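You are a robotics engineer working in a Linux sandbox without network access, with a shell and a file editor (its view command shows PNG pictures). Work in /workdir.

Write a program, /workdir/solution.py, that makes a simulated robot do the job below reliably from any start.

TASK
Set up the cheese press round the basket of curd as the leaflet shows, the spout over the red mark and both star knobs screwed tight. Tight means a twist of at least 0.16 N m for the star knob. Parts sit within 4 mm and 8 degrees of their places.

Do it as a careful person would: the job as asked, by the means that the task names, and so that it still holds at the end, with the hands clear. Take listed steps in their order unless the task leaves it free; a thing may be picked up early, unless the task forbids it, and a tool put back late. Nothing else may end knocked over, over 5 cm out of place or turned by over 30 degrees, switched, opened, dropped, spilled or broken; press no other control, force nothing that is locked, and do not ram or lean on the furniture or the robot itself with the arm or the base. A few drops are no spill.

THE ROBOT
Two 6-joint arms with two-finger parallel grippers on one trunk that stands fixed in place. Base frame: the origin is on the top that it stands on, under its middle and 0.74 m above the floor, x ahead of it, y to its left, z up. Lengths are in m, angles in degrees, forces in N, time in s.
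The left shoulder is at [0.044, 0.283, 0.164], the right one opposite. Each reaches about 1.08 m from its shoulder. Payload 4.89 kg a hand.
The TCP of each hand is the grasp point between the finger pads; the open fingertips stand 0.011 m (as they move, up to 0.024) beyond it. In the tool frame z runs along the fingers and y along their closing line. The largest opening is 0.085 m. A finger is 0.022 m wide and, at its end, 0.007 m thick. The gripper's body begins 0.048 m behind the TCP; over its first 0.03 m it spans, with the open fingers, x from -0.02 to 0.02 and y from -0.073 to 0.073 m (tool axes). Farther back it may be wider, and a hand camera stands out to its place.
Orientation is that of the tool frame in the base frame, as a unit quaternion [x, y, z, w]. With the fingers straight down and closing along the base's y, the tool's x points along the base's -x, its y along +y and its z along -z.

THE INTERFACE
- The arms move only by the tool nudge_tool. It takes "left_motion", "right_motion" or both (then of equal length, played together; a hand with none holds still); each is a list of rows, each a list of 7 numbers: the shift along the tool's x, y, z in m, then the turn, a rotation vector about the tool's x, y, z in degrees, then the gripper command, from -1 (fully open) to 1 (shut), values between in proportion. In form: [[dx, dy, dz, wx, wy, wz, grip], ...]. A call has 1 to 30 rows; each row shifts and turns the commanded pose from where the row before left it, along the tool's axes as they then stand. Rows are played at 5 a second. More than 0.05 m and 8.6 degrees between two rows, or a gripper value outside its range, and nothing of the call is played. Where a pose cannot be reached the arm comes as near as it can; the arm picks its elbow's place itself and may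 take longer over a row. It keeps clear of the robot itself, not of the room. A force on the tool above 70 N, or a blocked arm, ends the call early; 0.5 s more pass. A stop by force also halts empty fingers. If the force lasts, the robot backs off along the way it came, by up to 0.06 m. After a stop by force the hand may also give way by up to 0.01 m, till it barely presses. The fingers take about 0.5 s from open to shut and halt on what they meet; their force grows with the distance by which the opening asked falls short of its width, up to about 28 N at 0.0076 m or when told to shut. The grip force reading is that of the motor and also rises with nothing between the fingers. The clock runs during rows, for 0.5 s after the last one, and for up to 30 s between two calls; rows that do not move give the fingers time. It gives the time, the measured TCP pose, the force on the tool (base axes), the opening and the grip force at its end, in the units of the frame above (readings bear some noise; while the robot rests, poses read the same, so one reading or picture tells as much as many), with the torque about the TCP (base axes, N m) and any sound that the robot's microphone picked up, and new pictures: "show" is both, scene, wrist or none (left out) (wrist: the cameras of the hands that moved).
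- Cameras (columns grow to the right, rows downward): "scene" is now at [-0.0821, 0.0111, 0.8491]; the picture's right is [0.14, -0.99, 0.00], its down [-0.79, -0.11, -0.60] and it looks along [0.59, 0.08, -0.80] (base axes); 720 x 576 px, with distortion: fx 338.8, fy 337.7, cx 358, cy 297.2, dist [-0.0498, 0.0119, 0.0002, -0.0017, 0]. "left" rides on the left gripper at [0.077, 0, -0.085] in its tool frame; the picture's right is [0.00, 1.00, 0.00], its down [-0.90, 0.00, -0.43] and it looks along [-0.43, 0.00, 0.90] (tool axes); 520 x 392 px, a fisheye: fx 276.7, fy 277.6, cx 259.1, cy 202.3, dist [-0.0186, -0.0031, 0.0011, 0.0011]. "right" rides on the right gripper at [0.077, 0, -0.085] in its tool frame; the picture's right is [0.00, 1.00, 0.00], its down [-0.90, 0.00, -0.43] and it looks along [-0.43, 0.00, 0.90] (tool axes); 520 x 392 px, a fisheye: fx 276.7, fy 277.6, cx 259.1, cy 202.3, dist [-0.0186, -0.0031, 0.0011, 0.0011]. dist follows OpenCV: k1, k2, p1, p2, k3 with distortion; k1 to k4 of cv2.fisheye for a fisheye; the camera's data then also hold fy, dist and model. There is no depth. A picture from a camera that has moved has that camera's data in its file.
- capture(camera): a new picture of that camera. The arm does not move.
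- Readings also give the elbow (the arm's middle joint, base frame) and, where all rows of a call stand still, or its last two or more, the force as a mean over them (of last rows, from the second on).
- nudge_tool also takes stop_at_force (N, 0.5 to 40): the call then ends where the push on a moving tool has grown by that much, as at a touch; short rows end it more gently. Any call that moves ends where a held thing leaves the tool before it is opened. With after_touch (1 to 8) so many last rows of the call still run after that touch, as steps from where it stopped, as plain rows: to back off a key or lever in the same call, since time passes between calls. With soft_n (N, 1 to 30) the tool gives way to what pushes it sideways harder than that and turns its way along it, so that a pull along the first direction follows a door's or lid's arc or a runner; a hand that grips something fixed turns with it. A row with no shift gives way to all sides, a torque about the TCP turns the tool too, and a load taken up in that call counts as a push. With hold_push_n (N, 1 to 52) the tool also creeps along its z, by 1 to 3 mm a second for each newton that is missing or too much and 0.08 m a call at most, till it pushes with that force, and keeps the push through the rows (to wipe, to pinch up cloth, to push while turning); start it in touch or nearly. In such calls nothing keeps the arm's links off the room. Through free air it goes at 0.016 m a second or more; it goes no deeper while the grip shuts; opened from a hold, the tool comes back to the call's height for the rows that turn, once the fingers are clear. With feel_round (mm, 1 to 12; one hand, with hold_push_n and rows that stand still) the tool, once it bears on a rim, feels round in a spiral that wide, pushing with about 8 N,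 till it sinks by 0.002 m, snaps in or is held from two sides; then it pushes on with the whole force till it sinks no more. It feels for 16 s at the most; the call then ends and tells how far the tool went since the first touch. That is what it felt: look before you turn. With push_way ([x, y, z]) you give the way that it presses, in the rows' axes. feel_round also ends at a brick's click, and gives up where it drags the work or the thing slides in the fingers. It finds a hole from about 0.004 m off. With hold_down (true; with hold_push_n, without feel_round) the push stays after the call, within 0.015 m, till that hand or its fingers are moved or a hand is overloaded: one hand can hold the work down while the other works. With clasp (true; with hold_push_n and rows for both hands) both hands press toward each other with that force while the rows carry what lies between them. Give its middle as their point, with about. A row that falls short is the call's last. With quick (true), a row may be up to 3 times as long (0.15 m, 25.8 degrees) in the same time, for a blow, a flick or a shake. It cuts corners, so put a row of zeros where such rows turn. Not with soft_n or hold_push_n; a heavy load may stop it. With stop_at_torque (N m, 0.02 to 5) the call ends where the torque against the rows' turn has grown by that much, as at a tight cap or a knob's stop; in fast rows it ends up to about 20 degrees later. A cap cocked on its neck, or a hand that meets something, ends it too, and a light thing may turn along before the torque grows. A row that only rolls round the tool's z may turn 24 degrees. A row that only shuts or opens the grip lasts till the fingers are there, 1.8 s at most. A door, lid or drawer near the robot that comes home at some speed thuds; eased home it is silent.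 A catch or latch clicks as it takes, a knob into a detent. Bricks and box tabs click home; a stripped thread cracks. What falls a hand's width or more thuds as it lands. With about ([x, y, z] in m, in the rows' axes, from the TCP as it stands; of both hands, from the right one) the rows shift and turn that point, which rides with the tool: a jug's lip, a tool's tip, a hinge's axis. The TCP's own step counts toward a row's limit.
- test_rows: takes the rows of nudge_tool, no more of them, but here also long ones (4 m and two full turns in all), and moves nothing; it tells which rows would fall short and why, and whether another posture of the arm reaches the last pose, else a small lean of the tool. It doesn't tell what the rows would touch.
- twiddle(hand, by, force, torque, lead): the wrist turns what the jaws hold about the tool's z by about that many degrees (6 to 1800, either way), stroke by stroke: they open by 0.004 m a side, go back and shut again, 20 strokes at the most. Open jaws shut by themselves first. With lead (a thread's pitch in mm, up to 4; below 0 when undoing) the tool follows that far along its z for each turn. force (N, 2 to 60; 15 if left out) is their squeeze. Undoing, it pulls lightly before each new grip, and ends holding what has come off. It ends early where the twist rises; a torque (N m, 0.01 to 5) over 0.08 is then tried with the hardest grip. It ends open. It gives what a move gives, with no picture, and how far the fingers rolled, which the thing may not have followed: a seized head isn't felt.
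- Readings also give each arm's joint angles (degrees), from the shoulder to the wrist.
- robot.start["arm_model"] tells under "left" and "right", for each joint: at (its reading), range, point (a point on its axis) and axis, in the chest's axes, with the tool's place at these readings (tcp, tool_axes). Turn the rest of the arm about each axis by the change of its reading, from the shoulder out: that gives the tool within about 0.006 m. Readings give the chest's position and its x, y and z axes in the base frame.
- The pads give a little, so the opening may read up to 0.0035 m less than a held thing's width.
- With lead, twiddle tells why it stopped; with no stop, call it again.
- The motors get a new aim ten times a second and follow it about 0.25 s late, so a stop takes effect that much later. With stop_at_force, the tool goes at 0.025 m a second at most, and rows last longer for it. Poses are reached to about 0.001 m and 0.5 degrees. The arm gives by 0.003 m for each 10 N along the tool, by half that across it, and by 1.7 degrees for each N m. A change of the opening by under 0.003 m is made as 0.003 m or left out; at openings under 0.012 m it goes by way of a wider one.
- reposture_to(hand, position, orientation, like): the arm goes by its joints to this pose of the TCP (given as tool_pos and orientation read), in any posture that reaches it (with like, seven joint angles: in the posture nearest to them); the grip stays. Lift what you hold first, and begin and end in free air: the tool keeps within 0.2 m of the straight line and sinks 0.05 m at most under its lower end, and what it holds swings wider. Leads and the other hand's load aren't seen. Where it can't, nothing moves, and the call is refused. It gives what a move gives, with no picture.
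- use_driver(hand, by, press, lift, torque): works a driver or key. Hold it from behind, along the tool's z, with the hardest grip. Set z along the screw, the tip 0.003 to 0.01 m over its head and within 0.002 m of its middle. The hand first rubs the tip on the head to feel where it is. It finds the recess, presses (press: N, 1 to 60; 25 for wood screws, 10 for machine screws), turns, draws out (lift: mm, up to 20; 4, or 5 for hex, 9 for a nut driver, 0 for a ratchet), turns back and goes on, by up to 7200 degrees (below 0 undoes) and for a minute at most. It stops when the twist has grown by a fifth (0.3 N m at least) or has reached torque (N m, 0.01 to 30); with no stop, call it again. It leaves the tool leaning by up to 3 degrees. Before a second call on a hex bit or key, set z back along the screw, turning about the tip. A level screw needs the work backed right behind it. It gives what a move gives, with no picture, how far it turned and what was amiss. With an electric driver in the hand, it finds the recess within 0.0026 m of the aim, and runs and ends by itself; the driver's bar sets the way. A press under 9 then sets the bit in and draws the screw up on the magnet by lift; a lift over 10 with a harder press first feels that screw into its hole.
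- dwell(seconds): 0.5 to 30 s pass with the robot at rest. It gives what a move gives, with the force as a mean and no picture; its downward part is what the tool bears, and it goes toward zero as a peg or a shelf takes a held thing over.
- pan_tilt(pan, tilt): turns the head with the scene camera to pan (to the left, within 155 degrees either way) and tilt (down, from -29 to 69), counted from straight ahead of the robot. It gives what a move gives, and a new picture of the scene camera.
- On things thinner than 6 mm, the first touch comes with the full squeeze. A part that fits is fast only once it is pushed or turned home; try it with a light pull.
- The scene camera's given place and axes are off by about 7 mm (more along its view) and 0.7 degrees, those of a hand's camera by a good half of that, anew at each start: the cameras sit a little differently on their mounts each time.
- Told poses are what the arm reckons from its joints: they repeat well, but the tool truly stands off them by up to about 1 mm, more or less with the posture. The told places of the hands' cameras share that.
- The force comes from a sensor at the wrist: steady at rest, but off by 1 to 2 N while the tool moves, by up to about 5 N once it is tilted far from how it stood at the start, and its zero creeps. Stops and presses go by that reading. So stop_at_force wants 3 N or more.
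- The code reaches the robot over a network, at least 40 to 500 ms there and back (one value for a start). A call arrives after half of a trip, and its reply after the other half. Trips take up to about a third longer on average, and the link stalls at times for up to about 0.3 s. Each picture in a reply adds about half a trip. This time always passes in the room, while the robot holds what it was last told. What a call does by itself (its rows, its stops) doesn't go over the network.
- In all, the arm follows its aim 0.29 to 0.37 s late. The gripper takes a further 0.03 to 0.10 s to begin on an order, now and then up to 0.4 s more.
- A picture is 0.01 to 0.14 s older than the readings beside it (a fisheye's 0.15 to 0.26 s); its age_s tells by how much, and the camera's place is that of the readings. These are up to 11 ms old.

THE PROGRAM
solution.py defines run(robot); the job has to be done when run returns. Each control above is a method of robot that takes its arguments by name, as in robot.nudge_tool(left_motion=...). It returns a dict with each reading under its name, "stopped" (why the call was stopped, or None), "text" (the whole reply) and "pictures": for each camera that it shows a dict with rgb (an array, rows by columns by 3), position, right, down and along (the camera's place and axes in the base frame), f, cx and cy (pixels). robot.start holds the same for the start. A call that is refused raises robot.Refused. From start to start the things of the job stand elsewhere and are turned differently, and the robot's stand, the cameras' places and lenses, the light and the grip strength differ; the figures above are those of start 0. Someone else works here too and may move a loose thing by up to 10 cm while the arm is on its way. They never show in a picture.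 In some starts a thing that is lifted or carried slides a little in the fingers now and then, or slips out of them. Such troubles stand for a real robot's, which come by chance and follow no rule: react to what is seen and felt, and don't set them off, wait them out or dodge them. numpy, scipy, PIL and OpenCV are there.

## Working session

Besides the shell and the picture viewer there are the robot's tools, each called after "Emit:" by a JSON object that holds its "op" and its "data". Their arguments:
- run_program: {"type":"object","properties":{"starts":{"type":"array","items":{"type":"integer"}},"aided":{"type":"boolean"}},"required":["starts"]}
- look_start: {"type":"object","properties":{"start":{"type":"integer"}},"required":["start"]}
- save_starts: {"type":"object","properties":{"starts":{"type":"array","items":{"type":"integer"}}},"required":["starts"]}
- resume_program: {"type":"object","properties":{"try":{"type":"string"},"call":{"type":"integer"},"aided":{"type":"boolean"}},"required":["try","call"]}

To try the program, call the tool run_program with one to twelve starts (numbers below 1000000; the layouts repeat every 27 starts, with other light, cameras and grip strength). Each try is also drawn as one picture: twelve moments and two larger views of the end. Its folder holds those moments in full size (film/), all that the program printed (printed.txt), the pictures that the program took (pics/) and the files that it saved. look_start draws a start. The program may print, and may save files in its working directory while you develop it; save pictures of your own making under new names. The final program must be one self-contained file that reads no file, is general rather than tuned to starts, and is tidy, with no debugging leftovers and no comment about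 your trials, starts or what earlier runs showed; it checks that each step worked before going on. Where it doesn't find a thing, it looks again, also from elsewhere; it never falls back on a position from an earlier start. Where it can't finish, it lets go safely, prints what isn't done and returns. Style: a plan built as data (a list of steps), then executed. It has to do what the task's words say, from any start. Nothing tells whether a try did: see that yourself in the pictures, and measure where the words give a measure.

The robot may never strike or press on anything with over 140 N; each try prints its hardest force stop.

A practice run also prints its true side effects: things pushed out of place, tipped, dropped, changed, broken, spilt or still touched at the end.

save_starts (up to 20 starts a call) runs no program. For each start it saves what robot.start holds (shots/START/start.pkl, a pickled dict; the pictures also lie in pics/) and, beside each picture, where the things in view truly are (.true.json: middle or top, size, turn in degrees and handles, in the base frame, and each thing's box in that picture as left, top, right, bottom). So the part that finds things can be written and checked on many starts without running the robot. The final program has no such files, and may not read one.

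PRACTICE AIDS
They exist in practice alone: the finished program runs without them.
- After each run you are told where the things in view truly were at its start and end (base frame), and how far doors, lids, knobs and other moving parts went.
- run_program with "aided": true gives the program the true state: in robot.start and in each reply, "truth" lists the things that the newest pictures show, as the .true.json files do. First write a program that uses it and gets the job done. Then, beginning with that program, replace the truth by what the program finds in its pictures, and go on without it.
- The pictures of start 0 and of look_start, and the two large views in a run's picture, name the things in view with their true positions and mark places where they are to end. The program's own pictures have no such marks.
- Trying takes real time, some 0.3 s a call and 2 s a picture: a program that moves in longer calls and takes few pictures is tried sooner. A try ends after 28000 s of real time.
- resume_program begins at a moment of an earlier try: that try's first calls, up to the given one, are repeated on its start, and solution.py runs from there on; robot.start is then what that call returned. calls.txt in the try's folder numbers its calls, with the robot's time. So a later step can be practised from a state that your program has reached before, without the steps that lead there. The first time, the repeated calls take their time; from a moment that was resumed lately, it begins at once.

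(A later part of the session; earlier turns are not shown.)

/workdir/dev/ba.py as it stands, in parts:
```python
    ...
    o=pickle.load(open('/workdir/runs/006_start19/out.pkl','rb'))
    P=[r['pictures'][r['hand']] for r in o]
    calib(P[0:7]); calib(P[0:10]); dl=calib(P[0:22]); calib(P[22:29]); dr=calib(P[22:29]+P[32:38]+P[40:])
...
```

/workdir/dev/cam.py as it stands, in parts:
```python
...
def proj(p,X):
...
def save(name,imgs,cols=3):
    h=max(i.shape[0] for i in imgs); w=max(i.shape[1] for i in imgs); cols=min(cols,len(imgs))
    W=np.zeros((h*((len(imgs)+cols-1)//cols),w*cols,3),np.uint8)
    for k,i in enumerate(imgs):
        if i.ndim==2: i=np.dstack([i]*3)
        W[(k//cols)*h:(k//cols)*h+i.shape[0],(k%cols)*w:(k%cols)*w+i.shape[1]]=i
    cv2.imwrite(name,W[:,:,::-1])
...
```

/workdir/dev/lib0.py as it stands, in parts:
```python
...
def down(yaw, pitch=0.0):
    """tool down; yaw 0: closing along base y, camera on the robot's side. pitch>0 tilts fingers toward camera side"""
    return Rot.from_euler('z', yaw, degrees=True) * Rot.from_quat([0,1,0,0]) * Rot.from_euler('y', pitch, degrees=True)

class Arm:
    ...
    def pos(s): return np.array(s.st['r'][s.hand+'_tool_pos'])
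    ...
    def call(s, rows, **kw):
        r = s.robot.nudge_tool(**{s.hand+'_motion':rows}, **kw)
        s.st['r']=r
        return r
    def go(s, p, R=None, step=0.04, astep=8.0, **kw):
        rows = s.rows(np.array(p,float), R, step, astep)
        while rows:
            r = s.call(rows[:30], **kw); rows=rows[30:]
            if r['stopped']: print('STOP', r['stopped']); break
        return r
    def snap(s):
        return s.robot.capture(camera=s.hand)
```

View /workdir/m.png

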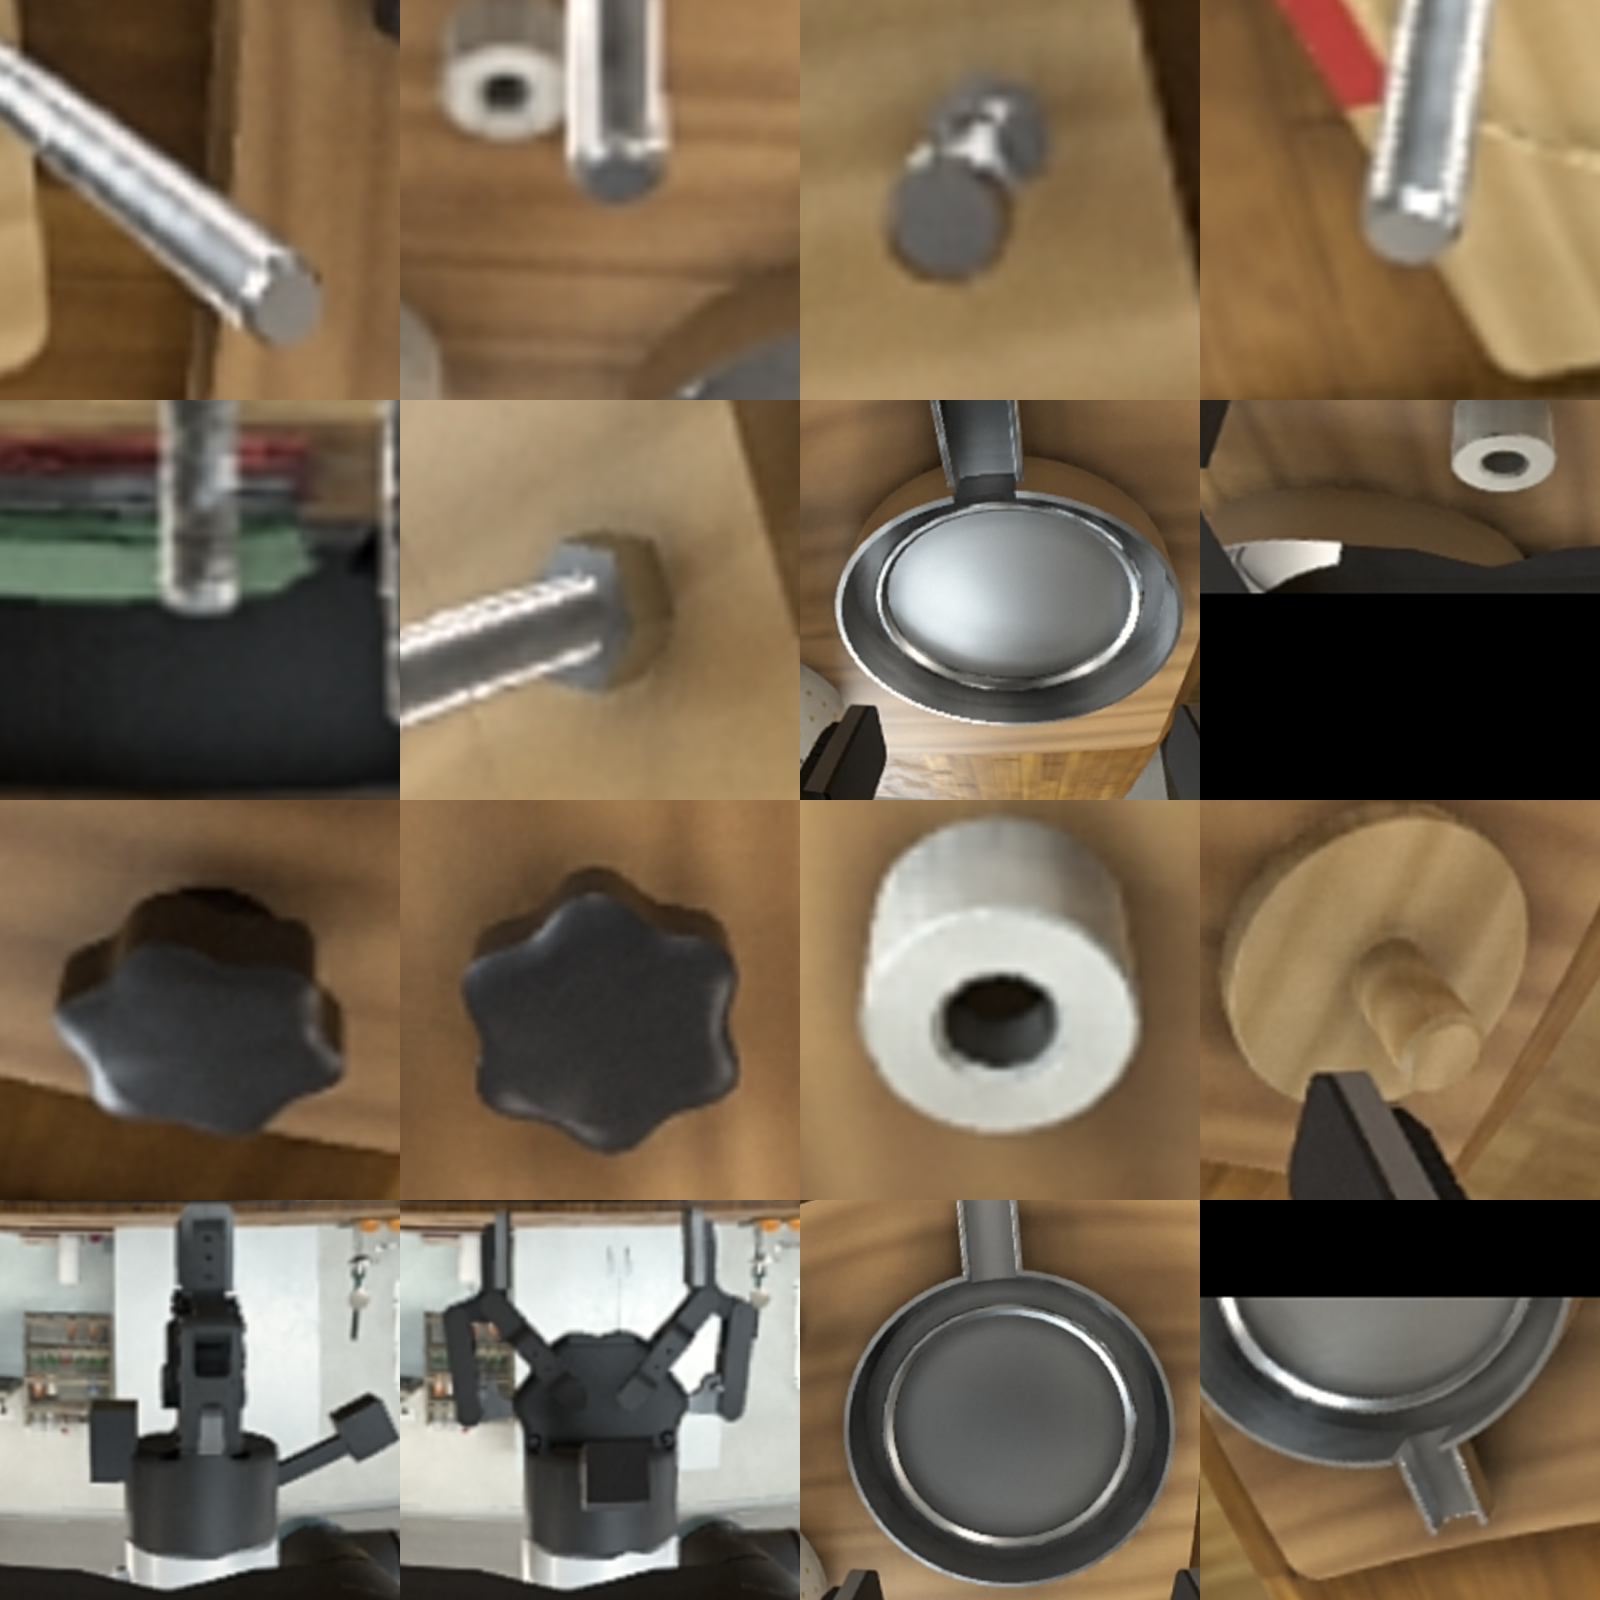

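```bash
cd /workdir/dev; cat > meas.py <<'EOF'
from cam import *
from scipy.optimize import least_squares
from scipy.ndimage import map_coordinates
def logimg(p):
    if 'log' not in p: p['log']=np.log(cv2.GaussianBlur(p['rgb'].astype(np.float32),(0,0),.6)+40)
    return p['log']
def search(p,X,T,w):
    uv=proj(p,X); t=proj(p,X+T*1e-4)-uv; t/=np.linalg.norm(t,axis=1)[:,None]; n=np.c_[t[:,1],-t[:,0]]
    s=np.arange(-w-1,w+1.01,.25)
    prof=0
    for a in (-1,0,1):
        q=(uv[:,None]+n[:,None]*s[None,:,None]+a*t[:,None]).astype(np.float32)
        prof=prof+cv2.remap(p['rgb'].astype(np.float32),q[...,0],q[...,1],cv2.INTER_CUBIC)/3
    g=prof[:,4:]-prof[:,:-4]; s=s[2:-2]
    gm=g.mean(2,keepdims=True); g=np.sqrt(gm[...,0]**2+4*((g-gm)**2).mean(2))
    k=np.clip((g*np.exp(-.5*(s/w)**2)).argmax(1),1,len(s)-2); i=np.arange(len(k))
    a,b,c=g[i,k-1],g[i,k],g[i,k+1]
    off=s[k]+.25*np.clip(.5*(a-c)/np.minimum(a-2*b+c,-1e-6),-1,1)
    ok=(b>5)&(uv[:,0]>8)&(uv[:,0]<512)&(uv[:,1]>8)&(uv[:,1]<384)&~((uv[:,1]>238)&(abs(uv[:,0]-258)>90))&(uv[:,1]<360)
    return uv+n*off[:,None],n,ok
def ring(r,z,c=(0,0),n=60,a0=0,a1=360):
    a=np.radians(np.linspace(a0,a1,n,endpoint=False)); return np.c_[c[0]+r*np.cos(a),c[1]+r*np.sin(a),np.full(n,z)],np.c_[-np.sin(a),np.cos(a),0*a]
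def line(a,b,n=20):
    a,b=np.array(a,float),np.array(b,float); return np.linspace(a,b,n),np.tile((b-a)/np.linalg.norm(b-a),(n,1))
def rect(a,b,z,m,c=(0,0),n=25):
    x,y=c
    return [line((x-a+m,y+s*b,z),(x+a-m,y+s*b,z),n) for s in(-1,1)]+[line((x+s*a,y-b+m,z),(x+s*a,y+b-m,z),n) for s in(-1,1)]
def fit(ps,model,x0,ws=(3,2,1.5,1.5),fixed=()):
    names=[k for k in x0 if k not in fixed]; x=np.array([x0[k] for k in names],float)
    def pts(x,p):
        d=dict(x0); d.update(zip(names,x)); R=Rot.from_euler('z',d.get('yaw',0),degrees=True); o=np.array([d['x'],d['y'],0])
        d['eye']=R.inv().apply(p['position']-o)
        c=model(d); return R.apply(np.vstack([a for a,b in c]))+o,R.apply(np.vstack([b for a,b in c]))
    for w in ws:
        M=[search(p,*pts(x,p),w) for p in ps]
        f=lambda x:np.concatenate([((proj(p,pts(x,p)[0])-m[0])*m[1]).sum(1)[m[2]] for p,m in zip(ps,M)])
        r=least_squares(f,x,loss='cauchy',f_scale=.4,x_scale=[1 if k=='yaw' else 1e-3 for k in names]); x=r.x
    d=dict(x0); d.update(zip(names,x))
    print({k:round(float(v)*(1 if k=='yaw' else 1000),2) for k,v in d.items()},'n',len(r.fun),'med %.2f'%np.median(abs(r.fun)))
    return d
def sil(c,r,z0,z1,eye,n=25):
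    d=eye[:2]-c; D=np.linalg.norm(d); a=np.arctan2(d[1],d[0]); b=np.arccos(min(1,r/D))
    return [line((*(c+r*np.array([np.cos(a+s*b),np.sin(a+s*b)])),z0),(*(c+r*np.array([np.cos(a+s*b),np.sin(a+s*b)])),z1),n) for s in(-1,1)]
if __name__=='__main__':
    P=pickle.load(open('P19.pkl','rb')); S=lambda *i:[P[k] for k in i]
    B=dict(x=.482,y=.092,yaw=103)
    print('top'); d=fit(P[:10],lambda d:rect(d['a'],d['b'],d['z'],.012),dict(B,a=.12,b=.078,z=.031))
    print('recess'); fit(P[:10],lambda d:[ring(d['r'],d['z'])],dict(x=.482,y=.092,r=.063,z=.031))
    print('mark'); fit(P[:10],lambda d:rect(d['a'],d['b'],d['z'],.002,(0,d['c']),8),dict(d,a=.018,b=.007,c=-.071),fixed=('x','y','yaw'))
    print('rods'); e=fit(P[:10],lambda d:sum([sil(np.array([s*d['s'],0]),d['r'],.05,.185,d['eye']) for s in(-1,1)],[]),dict(B,s=.1,r=.005))
    print('rodtops'); fit(P[:10],lambda d:[ring(d['r'],d['z'],(s*d['s'],0),20) for s in (-1,1)],dict(e,r=.004,z=.191),ws=(1.5,1,1))
    print('block'); fit(S(10,11,12,13,14,15,16),lambda d:[ring(d['r'],d['z']),ring(d['ri'],d['z'])],dict(x=.528,y=.345,r=.02,ri=.011,z=.066))
    print('disc'); fit(S(10,11,12,13,14,15),lambda d:[ring(d['r'],d['z'])],dict(x=.627,y=.353,r=.04,z=.03))
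    print('peg'); fit(S(11,13,14,15),lambda d:sil(np.zeros(2),d['r'],.035,.058,d['eye']),dict(x=.627,y=.353,r=.01))
    print('bar'); fit(S(10,13,17,19,20,21),lambda d:rect(d['a'],d['b'],d['z'],.008),dict(x=.532,y=.475,yaw=5,a=.118,b=.02,z=.044))
    print('barholes'); fit(S(10,13,17,18,19,20,21),lambda d:[ring(d['r'],d['z'],(s*d['s'],0),20) for s in(-1,1)],dict(x=.532,y=.475,yaw=5,s=.1,r=.006,z=.044))
    def star(d):
        a=np.linspace(0,2*np.pi,73); r=d['r']+d['e']*np.cos(6*a)+d['e2']*np.cos(12*a); X=np.c_[r*np.cos(a),r*np.sin(a),np.full(73,d['z'])]; T=np.gradient(X,axis=0); return [(X,T/np.linalg.norm(T,axis=1)[:,None])]
    print('knob'); fit(S(10,12,16,17,18),star,dict(x=.44,y=.377,yaw=95,r=.0182,e=.0018,e2=0,z=.04))
    print('collar'); fit(S(26,32,33,35,36,37),lambda d:[ring(d['r'],d['z']),ring(d['ri'],d['z'])],dict(x=.443,y=-.149,r=.013,ri=.0056,z=.034))
    print('basket'); fit(S(23,26,32,33,34,35),lambda d:[ring(d['r'],d['z']),ring(d['ri'],d['z'])],dict(x=.472,y=-.268,r=.045,ri=.042,z=.106))
    print('basket side'); fit(S(23,26,27,36,37),lambda d:sil(np.zeros(2),d['r'],.025,.05,d['eye']),dict(x=.472,y=-.268,r=.045),fixed='xy')
    print('curd'); fit(S(23,26,32,33,34,35),lambda d:[ring(d['r'],d['z'])],dict(x=.472,y=-.268,r=.042,z=.07),ws=(8,5,3,2),fixed='xy')
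    print('pan'); fit(P[22:29],lambda d:[ring(d['r'],d['z'])],dict(x=.62,y=-.2425,r=.0615,z=.038),ws=(6,3,2))
    print('pan'); fit(S(30,31,33,34),lambda d:[ring(d['r'],d['z'])],dict(x=.612,y=-.179-.0155,r=.0615,z=.038),ws=(8,6,3,2))
    print('pan'); fit(P[22:29],lambda d:[ring(d['r'],d['z'])],dict(x=.621,y=-.2575,r=.0615,z=.038),ws=(6,3,2))
EOF
python3 meas.py
```

```text
top
{'x': 482.9, 'y': 92.58, 'yaw': 103.43, 'a': 120.3, 'b': 78.24, 'z': 30.96} n 942 med 0.14
recess
{'x': 482.73, 'y': 91.55, 'r': 63.0, 'z': 30.44} n 570 med 0.32
mark
{'x': 482.9, 'y': 92.58, 'yaw': 103.43, 'a': 19.97, 'b': 6.24, 'z': 31.4, 'c': -72.01} n 311 med 0.16
rods
{'x': 482.55, 'y': 92.4, 'yaw': 103.5, 's': 96.77, 'r': 3.93} n 910 med 0.53
rodtops
{'x': 482.85, 'y': 92.74, 'yaw': 103.36, 's': 94.91, 'r': 4.05, 'z': 192.42} n 346 med 0.35
block
{'x': 528.59, 'y': 345.31, 'r': 20.01, 'ri': 10.58, 'z': 66.17} n 765 med 0.32
disc
{'x': 627.85, 'y': 353.53, 'r': 39.8, 'z': 28.77} n 341 med 0.23
peg
{'x': 628.06, 'y': 353.74, 'r': 10.02} n 169 med 0.21
bar
{'x': 532.22, 'y': 475.72, 'yaw': 4.91, 'a': 117.83, 'b': 19.96, 'z': 45.13} n 471 med 0.18
barholes
{'x': 532.37, 'y': 475.79, 'yaw': 4.9, 's': 94.89, 'r': 5.61, 'z': 44.41} n 190 med 0.18
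knob
{'x': 440.47, 'y': 377.72, 'yaw': 94.96, 'r': 19.04, 'e': -1.76, 'e2': 0.0, 'z': 39.34} n 365 med 0.24
collar
{'x': 443.61, 'y': -149.24, 'r': 12.97, 'ri': 5.35, 'z': 32.12} n 711 med 0.26
basket
{'x': 472.29, 'y': -267.55, 'r': 45.1, 'ri': 42.32, 'z': 105.33} n 708 med 0.32
basket side
{'x': 472.0, 'y': -268.0, 'r': 45.14} n 200 med 0.38
curd
{'x': 472.0, 'y': -268.0, 'r': 40.83, 'z': 65.12} n 303 med 0.37
pan
{'x': 622.55, 'y': -244.6, 'r': 59.83, 'z': 26.39} n 261 med 1.04
pan
{'x': 614.39, 'y': -194.28, 'r': 59.55, 'z': 36.33} n 220 med 0.22
pan
{'x': 621.92, 'y': -256.85, 'r': 59.48, 'z': 36.42} n 416 med 0.14/workdir/dev/meas.py:42: RuntimeWarning: invalid value encountered in arccos
  d=eye[:2]-c; D=np.linalg.norm(d); a=np.arctan2(d[1],d[0]); b=np.arccos(min(1,r/D))
```

```bash
cd /workdir; cat >> dev/lib0.py <<'EOF'
    def info(s,tag):
        r=s.st['r']; h=s.hand
        print(f"{tag:14s} t={r['time']} p={r[h+'_tool_pos']} F={r[h+'_wrist_force']} M={r[h+'_moment']} gap={r[h+'_finger_gap']} gf={r[h+'_grip_force']} stop={r['stopped']}", [l for l in r['text'].split('\n') if not any(l.startswith(k) for k in ('left_','right_','chest','head','time','left joints','right joints'))])
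    def jaw(s,gap,n=1):
        s.grip=float(np.clip(1-2*gap/0.085,-1,1)); return s.call([[0,0,0,0,0,0,s.grip]]*n)
    def touch(s,d,step=0.002,f=4,**kw):
        n=int(np.ceil(d/step))
        while n>0:
            r=s.call([[0,0,step,0,0,0,s.grip]]*min(n,30),stop_at_force=f,**kw); n-=30
            if r['stopped']: break
        return r
    def rest(s):
        s.st['r']=s.robot.dwell(seconds=0.5)
def U(a): return np.array([np.cos(np.radians(a)),np.sin(np.radians(a))])
EOF
cat > dev/e3.py <<'EOF'
def run(robot):
    st={'r':robot.start}
    L=Arm(robot,'left',st); Rr=Arm(robot,'right',st)
    out=[]
    def shot(a,tag):
        r=a.snap(); r['read']=st['r']; r['tag']=tag; r['hand']=a.hand; out.append(r); pickle.dump(out,open('out.pkl','wb')); return r
    def tr(r,n): return [(t['centre'],t['yaw'],t['tilt'],t['foot_top_z']) for t in r['truth'] if n in t['name']]
    def at(a,xy,z,R=None,**k): return a.go(np.r_[xy,z],R,**k)
    b=np.array([.4825,.0924]); by=103.43; sp=by-90
    a=Rr
    at(a,(.61,-.14),.2,down(0)); at(a,(.66,-.13),.06)
    for g in (0.085,0.04,0.02,0):
        at(a,(.54,-.2) if g>.05 else (.66,-.13),.06,down(0)); a.jaw(g); a.touch(.045,.002,3); a.info('touch %.3f'%g); a.rest(); a.info('rest'); at(a,a.pos[:2],.06) 
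        if g>.05: at(a,a.pos[:2],.15); at(a,(.66,-.13),.15)
    at(a,a.pos[:2],.2); a.jaw(.022); at(a,(.62,-.24),.2); at(a,(.62,-.24),.09); a.rest(); a.rest();a.rest(); r=shot(a,'pan'); print(tr(r,'pan'))
    c,y,_,_=tr(r,'pan')[0]; s=y-90; c=np.array(c[:2])-.0155*U(s)
    g=c-.0605*U(s)
    at(a,g,.09,down(s-90)); at(a,g,.07); a.touch(.021,.002,4); a.info('pan down'); a.jaw(0); a.info('grip'); shot(a,'pan grip')
    at(a,g,.1,step=.02); a.rest(); a.info('lifted'); print(tr(shot(a,'pan lifted'),'pan'))
    at(a,g,.27); at(a,b-.0605*U(sp),.27,down(sp-90)); print(tr(shot(a,'pan above'),'pan')); at(a,b-.0605*U(sp),.075,step=.02); a.info('pre'); print(tr(shot(a,'pan pre'),'pan'))
    a.touch(.03); a.info('pan set'); a.rest(); a.info('rest'); a.jaw(.02); at(a,a.pos[:2],.27); print(tr(shot(a,'pan done'),'pan'))
    c=np.array([.4723,-.2676]); g=c-.0437*U(94)
    a.jaw(.03); at(a,g,.27,down(4)); at(a,g,.14); a.touch(.034,.003); a.info('basket down'); a.jaw(0); a.info('grip'); shot(a,'basket grip')
    at(a,g,.14,step=.02); a.rest(); a.info('lifted'); print(tr(shot(a,'basket lifted'),'basket'))
    at(a,g,.31); g=b-.0437*U(sp); at(a,g,.31,down(sp-90)); shot(a,'basket above'); at(a,g,.14,step=.02); a.info('pre'); print(tr(shot(a,'basket pre'),'basket'))
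    a.touch(.04); a.info('basket set'); a.rest(); a.info('rest'); a.jaw(.025); at(a,a.pos[:2],.27); print(tr(shot(a,'basket done'),'basket'))
    at(a,(.5,-.2),.3,down(0))
    a=L
    for n,c,top,grab,gap,pre in [('disc',(.628,.3536),.062,.018,.04,.175),('block',(.5286,.3453),.066,.018,.06,.19)]:
        a.jaw(gap); at(a,c,.27,down(0)); at(a,c,top+.035); shot(a,n+' hover'); a.touch(.035+grab-.0235,.003); a.info(n+' down'); a.jaw(0); a.info('grip'); shot(a,n+' grip')
        at(a,c,.11,step=.02); a.rest(); a.info('lifted'); print(tr(shot(a,n+' lifted'),n))
        at(a,c,.27); at(a,b,.27); shot(a,n+' above'); at(a,b,pre,step=.02); a.info('pre'); print(tr(shot(a,n+' pre'),n))
        a.touch(.07); a.info(n+' set'); a.rest(); a.info('rest'); a.jaw(gap-.008); at(a,a.pos[:2],.25); print(tr(shot(a,n+' done'),n))
    n='bar'; c=(.5323,.4757); top=.044
    a.jaw(.065); at(a,c,.27,down(4.9)); at(a,c,top+.035); shot(a,n+' hover'); a.touch(.035+.017-.0235,.003); a.info(n+' down'); a.jaw(0); a.info('grip'); shot(a,n+' grip')
    at(a,c,.11,step=.02); a.rest(); a.info('lifted'); print(tr(shot(a,n+' lifted'),n))
    at(a,c,.26); at(a,b,.26,down(by)); shot(a,n+' above'); at(a,b,.225,step=.02); a.info('pre'); print(tr(shot(a,n+' pre'),n))
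    a.touch(.07); a.info(n+' set'); a.rest(); a.info('rest'); print(tr(shot(a,n+' set'),n))
EOF
cat dev/lib0.py dev/e3.py > solution.py
```

```text
(no output)
```

Emit:
{"op": "run_program", "data": {"starts": [19], "aided": true}}

```text
start 19: the program ran to its end; ended at 186 s after 129 calls; force stops 0; side effects: press bar is still touched; picture: runs/007_start19/film.png
truly, at the start (base frame, m): cheese press base middle [0.482, 0.092, 0.096], turned 103.0 degrees; whey pan middle [0.62, -0.242, 0.027], turned -176.0 degrees; curd basket middle [0.472, -0.268, 0.061], turned 94.0 degrees; pressing disc middle [0.627, 0.353, 0.039], turned 95.0 degrees; pressing block middle [0.528, 0.345, 0.041], turned 95.0 degrees; cross bar middle [0.532, 0.475, 0.034], turned -175.0 degrees; thrust collar middle [0.513, -0.144, 0.025], turned 94.0 degrees; thrust collar middle [0.443, -0.149, 0.025], turned 94.0 degrees; star knob middle [0.446, 0.308, 0.028], turned 95.0 degrees; star knob middle [0.44, 0.377, 0.028], turned 95.0 degrees; cheese press left board middle [0.548, -0.217, 0.014], turned 94.0 degrees; cheese press right board middle [0.538, 0.401, 0.012], turned 95.0 degrees; cheese press leaflet middle [0.227, 0.067, 0.133], turned 91.0 degrees
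truly, at the end (base frame, m): cheese press base middle [0.482, 0.092, 0.096], turned 103.0 degrees; whey pan middle [0.497, 0.095, 0.038], turned 104.0 degrees; curd basket middle [0.482, 0.091, 0.076], turned 13.0 degrees; pressing disc middle [0.577, 0.395, 0.039], turned 94.0 degrees; pressing block middle [0.481, 0.092, 0.106], turned 95.0 degrees; cross bar middle [0.483, 0.091, 0.2], turned -77.0 degrees; thrust collar middle [0.513, -0.144, 0.025], turned 94.0 degrees; thrust collar middle [0.443, -0.149, 0.025], turned 94.0 degrees; star knob middle [0.446, 0.308, 0.028], turned 95.0 degrees; star knob middle [0.44, 0.377, 0.028], turned 95.0 degrees; cheese press leaflet middle [0.237, 0.072, 0.133], turned 89.0 degrees; cheese press left board middle [0.548, -0.217, 0.014], turned 94.0 degrees; cheese press right board middle [0.538, 0.401, 0.012], turned 95.0 degrees
8] M=[-0.01, 0.01, 0.01] gap=0.0 gf=15.5 stop=None []
[([0.577, 0.395, 0.039], 94.0, 0, [0.016, 0.062])]
block down     t=141.4 p=[0.529, 0.3461, 0.0704] F=[-0.2, -0.6, 0.4] M=[0.08, -0.01, 0.0] gap=0.06 gf=0.0 stop=None []
grip           t=143.1 p=[0.5289, 0.3461, 0.0705] F=[-0.1, -0.1, 0.5] M=[0.02, -0.02, -0.01] gap=0.0396 gf=22.7 stop=None []
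lifted         t=145.6 p=[0.5281, 0.3451, 0.1099] F=[-0.3, 0.0, -0.8] M=[0.0, -0.03, -0.03] gap=0.0396 gf=23.2 stop=None []
[([0.527, 0.345, 0.08], 95.0, 0, [0.055, 0.105])]
pre            t=151.7 p=[0.4825, 0.0923, 0.1897] F=[0.1, -0.5, 0.0] M=[0.08, 0.03, 0.0] gap=0.0396 gf=23.1 stop=None []
[([0.481, 0.092, 0.16], 95.0, 0, [0.135, 0.185])]
block set      t=158.5 p=[0.4827, 0.0922, 0.1356] F=[0.3, 0.2, 1.1] M=[-0.02, 0.01, 0.01] gap=0.0396 gf=23.0 stop=stopped in row 29 (left hand): the force on the tool changed by as much as was asked; the commanded pose now lies on the row's line, as far along as the tool got ["stopped in row 29 (left hand): the force on the tool changed by as much as was asked; the commanded pose now lies on the row's line, as far along as the tool got"]
rest           t=159.6 p=[0.4826, 0.0922, 0.1356] F=[-0.1, -0.1, 0.5] M=[0.0, -0.01, 0.0] gap=0.0396 gf=22.8 stop=None []
[([0.481, 0.092, 0.106], 95.0, 0, [0.081, 0.131])]
bar down       t=171.0 p=[0.5338, 0.4764, 0.049] F=[-0.2, -0.3, 0.6] M=[0.05, -0.03, 0.0] gap=0.0648 gf=0.0 stop=None []
grip           t=172.8 p=[0.5337, 0.4763, 0.0493] F=[0.0, -0.5, 0.3] M=[0.06, 0.0, 0.0] gap=0.04 gf=22.8 stop=None []
lifted         t=175.7 p=[0.5321, 0.4758, 0.1097] F=[0.2, -0.2, -1.6] M=[0.02, 0.03, -0.03] gap=0.04 gf=22.5 stop=None []
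[([0.53, 0.475, 0.095], -175.0, 0, [0.085, 0.105])]
pre            t=182.4 p=[0.4823, 0.093, 0.2246] F=[0.1, -0.3, -1.3] M=[0.05, 0.03, 0.01] gap=0.04 gf=22.7 stop=None []
[([0.483, 0.091, 0.21], -77.0, 0, [0.199, 0.22])]
bar set        t=184.7 p=[0.4826, 0.0932, 0.2155] F=[0.0, -0.3, -0.4] M=[0.14, 0.02, -0.01] gap=0.04 gf=22.5 stop=stopped in row 8 (left hand): the force on the tool changed by as much as was asked; the commanded pose now lies on the row's line, as far along as the tool got ["stopped in row 8 (left hand): the force on the tool changed by as much as was asked; the commanded pose now lies on the row's line, as far along as the tool got"]
rest           t=185.9 p=[0.4826, 0.0932, 0.2156] F=[-0.2, 0.6, -0.3] M=[0.05, 0.0, 0.0] gap=0.04 gf=22.5 stop=None []
[([0.483, 0.091, 0.2], -77.0, 0, [0.19, 0.211])]
```

```bash
cd /workdir; sed -E 's/stop=stopped in row ([0-9]+).*/STOP \1/; s/stop=None \[\]//' runs/007_start19/printed.txt | head -48; cd dev; cat > show.py <<'EOF'
import sys
from cam import *
o=pickle.load(open(f'/workdir/runs/{sys.argv[1]}/out.pkl','rb'))
idx=eval(sys.argv[2]) if len(sys.argv)>2 else range(len(o))
im=[]
for i in idx:
    r=o[i]; a=r['pictures'][r['hand']]['rgb'].copy(); cv2.putText(a,f"{i} {r['tag']}",(60,30),0,.8,(255,0,255),2); im.append(cv2.resize(a,None,fx=.75,fy=.75,interpolation=cv2.INTER_AREA))
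save('/workdir/m.png',im,5)
EOF
python3 show.py 007_start19
```

```text
touch 0.085    t=9.8 p=[0.5403, -0.2002, 0.0268] F=[0.0, 0.5, 0.9] M=[-0.05, -0.01, 0.01] gap=0.0852 gf=0.3 STOP 19
rest           t=11.0 p=[0.5404, -0.2002, 0.0268] F=[0.0, 0.1, 0.5] M=[-0.02, 0.02, -0.01] gap=0.0852 gf=0.1 
touch 0.040    t=20.8 p=[0.6601, -0.13, 0.0386] F=[0.4, 0.2, 1.0] M=[-0.02, 0.02, 0.0] gap=0.04 gf=0.0 STOP 13
rest           t=21.9 p=[0.6601, -0.13, 0.0386] F=[0.2, 0.2, 0.8] M=[-0.04, 0.03, 0.0] gap=0.04 gf=0.0 
touch 0.020    t=28.0 p=[0.6604, -0.1299, 0.04] F=[-0.5, 0.2, 1.0] M=[-0.03, -0.06, 0.02] gap=0.02 gf=0.0 STOP 12
rest           t=29.2 p=[0.6604, -0.1299, 0.04] F=[-0.5, 0.1, 0.7] M=[-0.02, -0.06, 0.01] gap=0.02 gf=0.0 
touch 0.000    t=35.3 p=[0.6601, -0.13, 0.0399] F=[-0.4, -0.2, 1.3] M=[0.02, -0.06, 0.0] gap=0.0 gf=13.0 STOP 12
rest           t=36.4 p=[0.6601, -0.13, 0.0399] F=[-0.2, -0.1, 1.1] M=[0.01, -0.03, 0.01] gap=0.0 gf=12.8 
[([0.62, -0.242, 0.027], -176.0, 0, [0.016, 0.038])]
pan down       t=51.6 p=[0.6251, -0.3175, 0.0502] F=[-0.5, -0.2, 3.5] M=[0.02, -0.01, 0.01] gap=0.022 gf=0.1 
grip           t=52.9 p=[0.6254, -0.317, 0.0504] F=[-1.0, 1.6, 6.1] M=[0.01, -0.08, 0.02] gap=0.0044 gf=20.4 
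lifted         t=55.6 p=[0.6248, -0.3178, 0.0982] F=[0.0, 0.2, -1.4] M=[-0.13, -0.01, -0.01] gap=0.0044 gf=20.0 
[([0.619, -0.244, 0.074], -175.0, 1, [0.062, 0.086])]
[([0.496, 0.096, 0.246], 104.0, 1, [0.233, 0.258])]
pre            t=63.7 p=[0.4245, 0.0788, 0.0748] F=[0.0, 0.2, -1.1] M=[-0.06, 0.08, 0.01] gap=0.0044 gf=20.5 
[([0.497, 0.096, 0.05], 104.0, 1, [0.038, 0.063])]
pan set        t=66.6 p=[0.4246, 0.0791, 0.0612] F=[0.1, 0.3, 1.0] M=[-0.07, -0.01, 0.0] gap=0.0044 gf=20.2 STOP 10
rest           t=67.7 p=[0.4245, 0.079, 0.0612] F=[-0.3, -0.3, 0.7] M=[0.08, 0.05, 0.02] gap=0.0044 gf=20.4 
[([0.498, 0.096, 0.038], 104.0, 0, [0.027, 0.049])]
basket down    t=79.9 p=[0.4757, -0.3109, 0.1042] F=[0.2, 0.2, 0.3] M=[-0.03, 0.03, 0.0] gap=0.03 gf=0.0 
grip           t=81.1 p=[0.4755, -0.3109, 0.1043] F=[-0.3, 0.3, 0.4] M=[-0.01, -0.11, 0.02] gap=0.0052 gf=21.3 
lifted         t=83.6 p=[0.4751, -0.3113, 0.1391] F=[0.3, 0.5, -3.5] M=[-0.19, 0.04, -0.01] gap=0.0052 gf=21.5 
[([0.472, -0.269, 0.095], 93.0, 1, [0.05, 0.141])]
pre            t=91.3 p=[0.4404, 0.0811, 0.1409] F=[0.0, -0.1, -2.5] M=[-0.03, 0.13, 0.01] gap=0.0052 gf=21.0 
[([0.481, 0.091, 0.097], 13.0, 1, [0.051, 0.143])]
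basket set     t=94.9 p=[0.4408, 0.081, 0.1194] F=[0.3, -0.2, -1.7] M=[0.0, 0.01, 0.0] gap=0.0052 gf=21.7 STOP 13
rest           t=96.0 p=[0.4408, 0.081, 0.1194] F=[0.3, 0.0, -1.7] M=[-0.04, 0.02, 0.0] gap=0.0052 gf=21.6 
[([0.482, 0.091, 0.076], 13.0, 0, [0.031, 0.121])]
disc down      t=109.5 p=[0.6286, 0.3534, 0.0669] F=[-0.5, -0.2, 0.1] M=[0.03, -0.06, 0.0] gap=0.0404 gf=0.0 
grip           t=110.8 p=[0.6286, 0.3534, 0.0669] F=[-0.3, 0.0, 0.3] M=[0.0, -0.04, 0.0] gap=0.0 gf=15.6 
lifted         t=113.5 p=[0.6276, 0.3544, 0.11] F=[0.3, 0.0, -0.2] M=[0.01, 0.06, -0.02] gap=0.0 gf=15.6 
[([0.577, 0.395, 0.039], 94.0, 0, [0.016, 0.062])]
pre            t=119.8 p=[0.4826, 0.0924, 0.175] F=[0.1, -0.4, 0.8] M=[0.06, 0.03, -0.01] gap=0.0 gf=15.9 
[([0.577, 0.395, 0.039], 94.0, 0, [0.016, 0.062])]
disc set       t=129.1 p=[0.4826, 0.0924, 0.1047] F=[-0.1, -0.2, 1.0] M=[0.02, -0.01, 0.01] gap=0.0 gf=13.0 STOP 5
rest           t=130.2 p=[0.4826, 0.0924, 0.1047] F=[-0.1, 0.1, 0.8] M=[-0.01, 0.01, 0.01] gap=0.0 gf=15.5 
[([0.577, 0.395, 0.039], 94.0, 0, [0.016, 0.062])]
block down     t=141.4 p=[0.529, 0.3461, 0.0704] F=[-0.2, -0.6, 0.4] M=[0.08, -0.01, 0.0] gap=0.06 gf=0.0 
grip           t=143.1 p=[0.5289, 0.3461, 0.0705] F=[-0.1, -0.1, 0.5] M=[0.02, -0.02, -0.01] gap=0.0396 gf=22.7 
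lifted         t=145.6 p=[0.5281, 0.3451, 0.1099] F=[-0.3, 0.0, -0.8] M=[0.0, -0.03, -0.03] gap=0.0396 gf=23.2 
[([0.527, 0.345, 0.08], 95.0, 0, [0.055, 0.105])]
pre            t=151.7 p=[0.4825, 0.0923, 0.1897] F=[0.1, -0.5, 0.0] M=[0.08, 0.03, 0.0] gap=0.0396 gf=23.1 
[([0.481, 0.092, 0.16], 95.0, 0, [0.135, 0.185])]
block set      t=158.5 p=[0.4827, 0.0922, 0.1356] F=[0.3, 0.2, 1.1] M=[-0.02, 0.01, 0.01] gap=0.0396 gf=23.0 STOP 29
rest           t=159.6 p=[0.4826, 0.0922, 0.1356] F=[-0.1, -0.1, 0.5] M=[0.0, -0.01, 0.0] gap=0.0396 gf=22.8 
[([0.481, 0.092, 0.106], 95.0, 0, [0.081, 0.131])]
bar down       t=171.0 p=[0.5338, 0.4764, 0.049] F=[-0.2, -0.3, 0.6] M=[0.05, -0.03, 0.0] gap=0.0648 gf=0.0 
grip           t=172.8 p=[0.5337, 0.4763, 0.0493] F=[0.0, -0.5, 0.3] M=[0.06, 0.0, 0.0] gap=0.04 gf=22.8 
```

View /workdir/m.png

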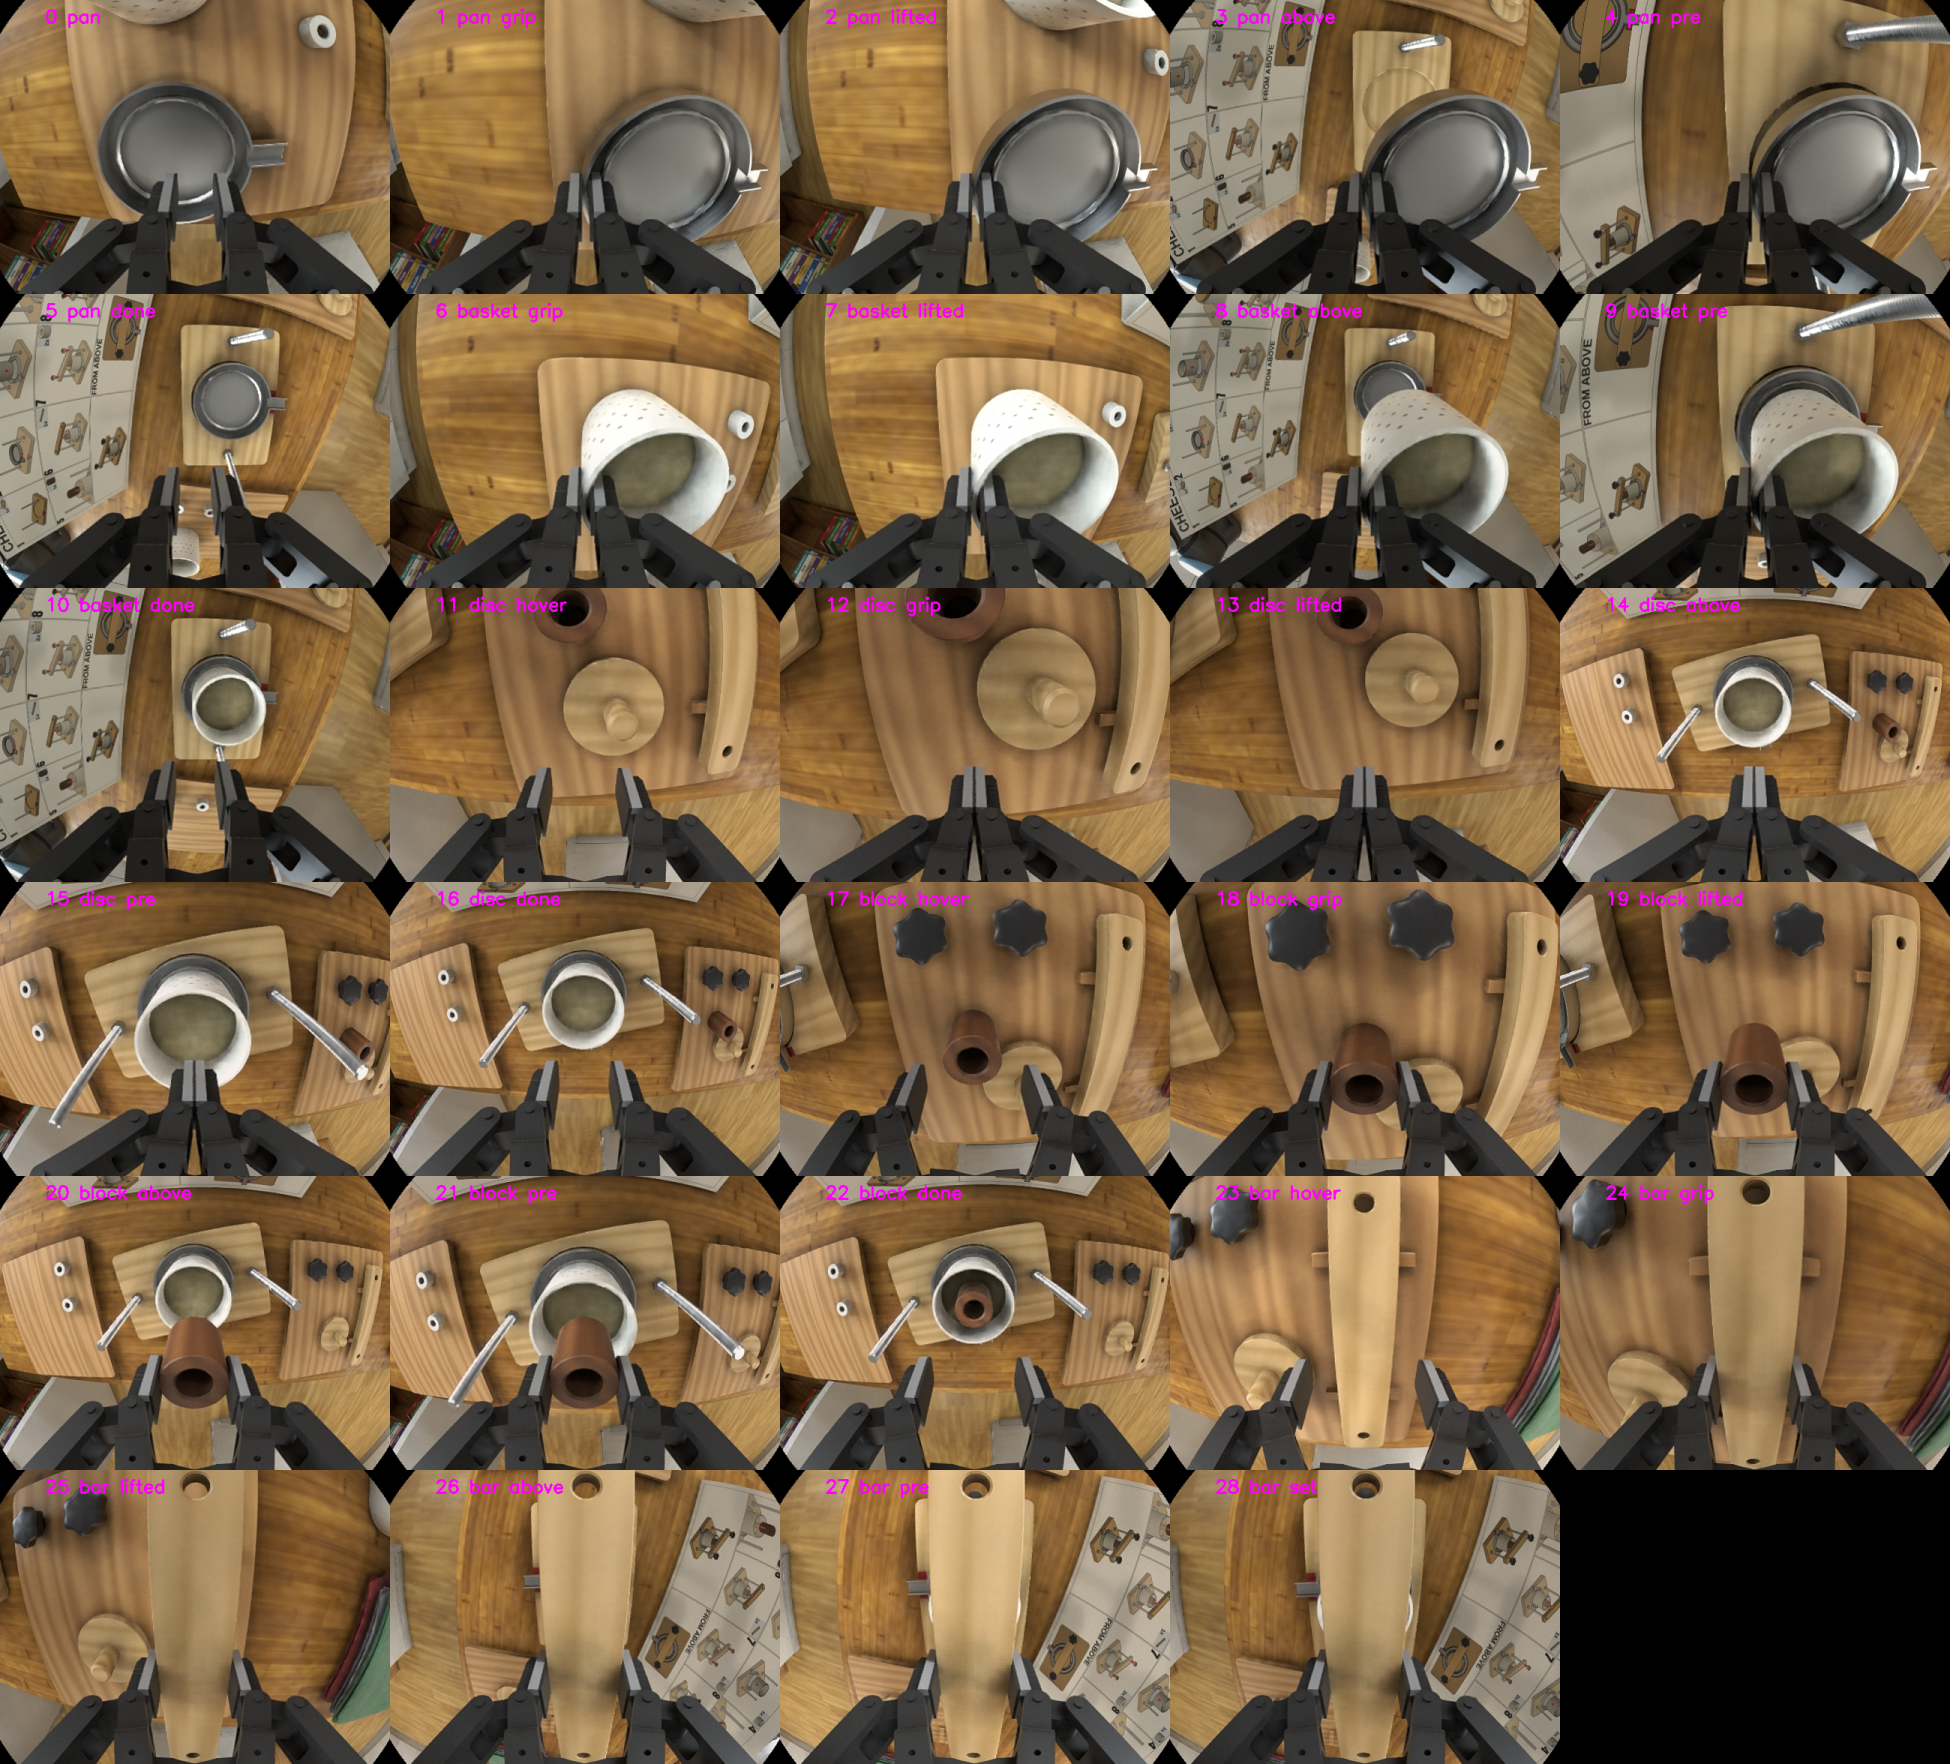

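```bash
cd /workdir; cat > dev/e4.py <<'EOF'
def run(robot):
    st={'r':robot.start}
    a=Arm(robot,'left',st)
    cp=a.pos.copy(); cR=a.rot
    def rel(dp,dr=(0,0,0),n=1,**k):
        nonlocal cp,cR
        row=[*map(float,np.array(dp)/n),*map(float,np.array(dr)/n),-1]
        for i in range(n):
            cp=cp+cR.apply(row[:3]); cR=cR*Rot.from_rotvec(row[3:6],degrees=True)
        r=a.call([row]*n,**k)
        print(np.round(dp,4),dr,'err mm',np.round((a.pos-cp)*1000,1),'deg',np.round((cR.inv()*a.rot).as_rotvec(degrees=True),2),r['time'])
    for i in range(3): rel((0,0,0))
    rel((0,-.15,.05),n=5); rel((0,0,0)); rel((0,0,0),n=5)
    for i in range(4): rel((.0003,0,0))
    for i in range(4): rel((-.0003,0,0))
    for i in range(4): rel((0,.0003,0))
    for i in range(4): rel((0,-.0003,0))
    for i in range(3): rel((0,0,0),(0,0,.2))
    for i in range(3): rel((0,0,0),(0,0,-.2))
    for i in range(3): rel((0,0,0),(.2,0,0))
    for i in range(3): rel((0,0,0),(-.2,0,0))
    for i in range(3): rel((0,0,.01),n=5)
    for i in range(3): rel((0,0,-.01),n=5,stop_at_force=5)
    rel((0,0,0),(0,0,90),n=4);rel((0,0,0),(0,0,-90),n=4)
    for i in range(3): rel((.05,.05,0),n=2); rel((-.05,-.05,0),n=2)
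    print(robot.test_rows(left_motion=[[0,0,.1,0,0,0,-1],[-1,0,0,0,0,0,-1]]))
    import inspect; print([m for m in dir(robot) if m[0]!='_'])
EOF
cat dev/lib0.py dev/e4.py > solution.py
```

```text
(no output)
```

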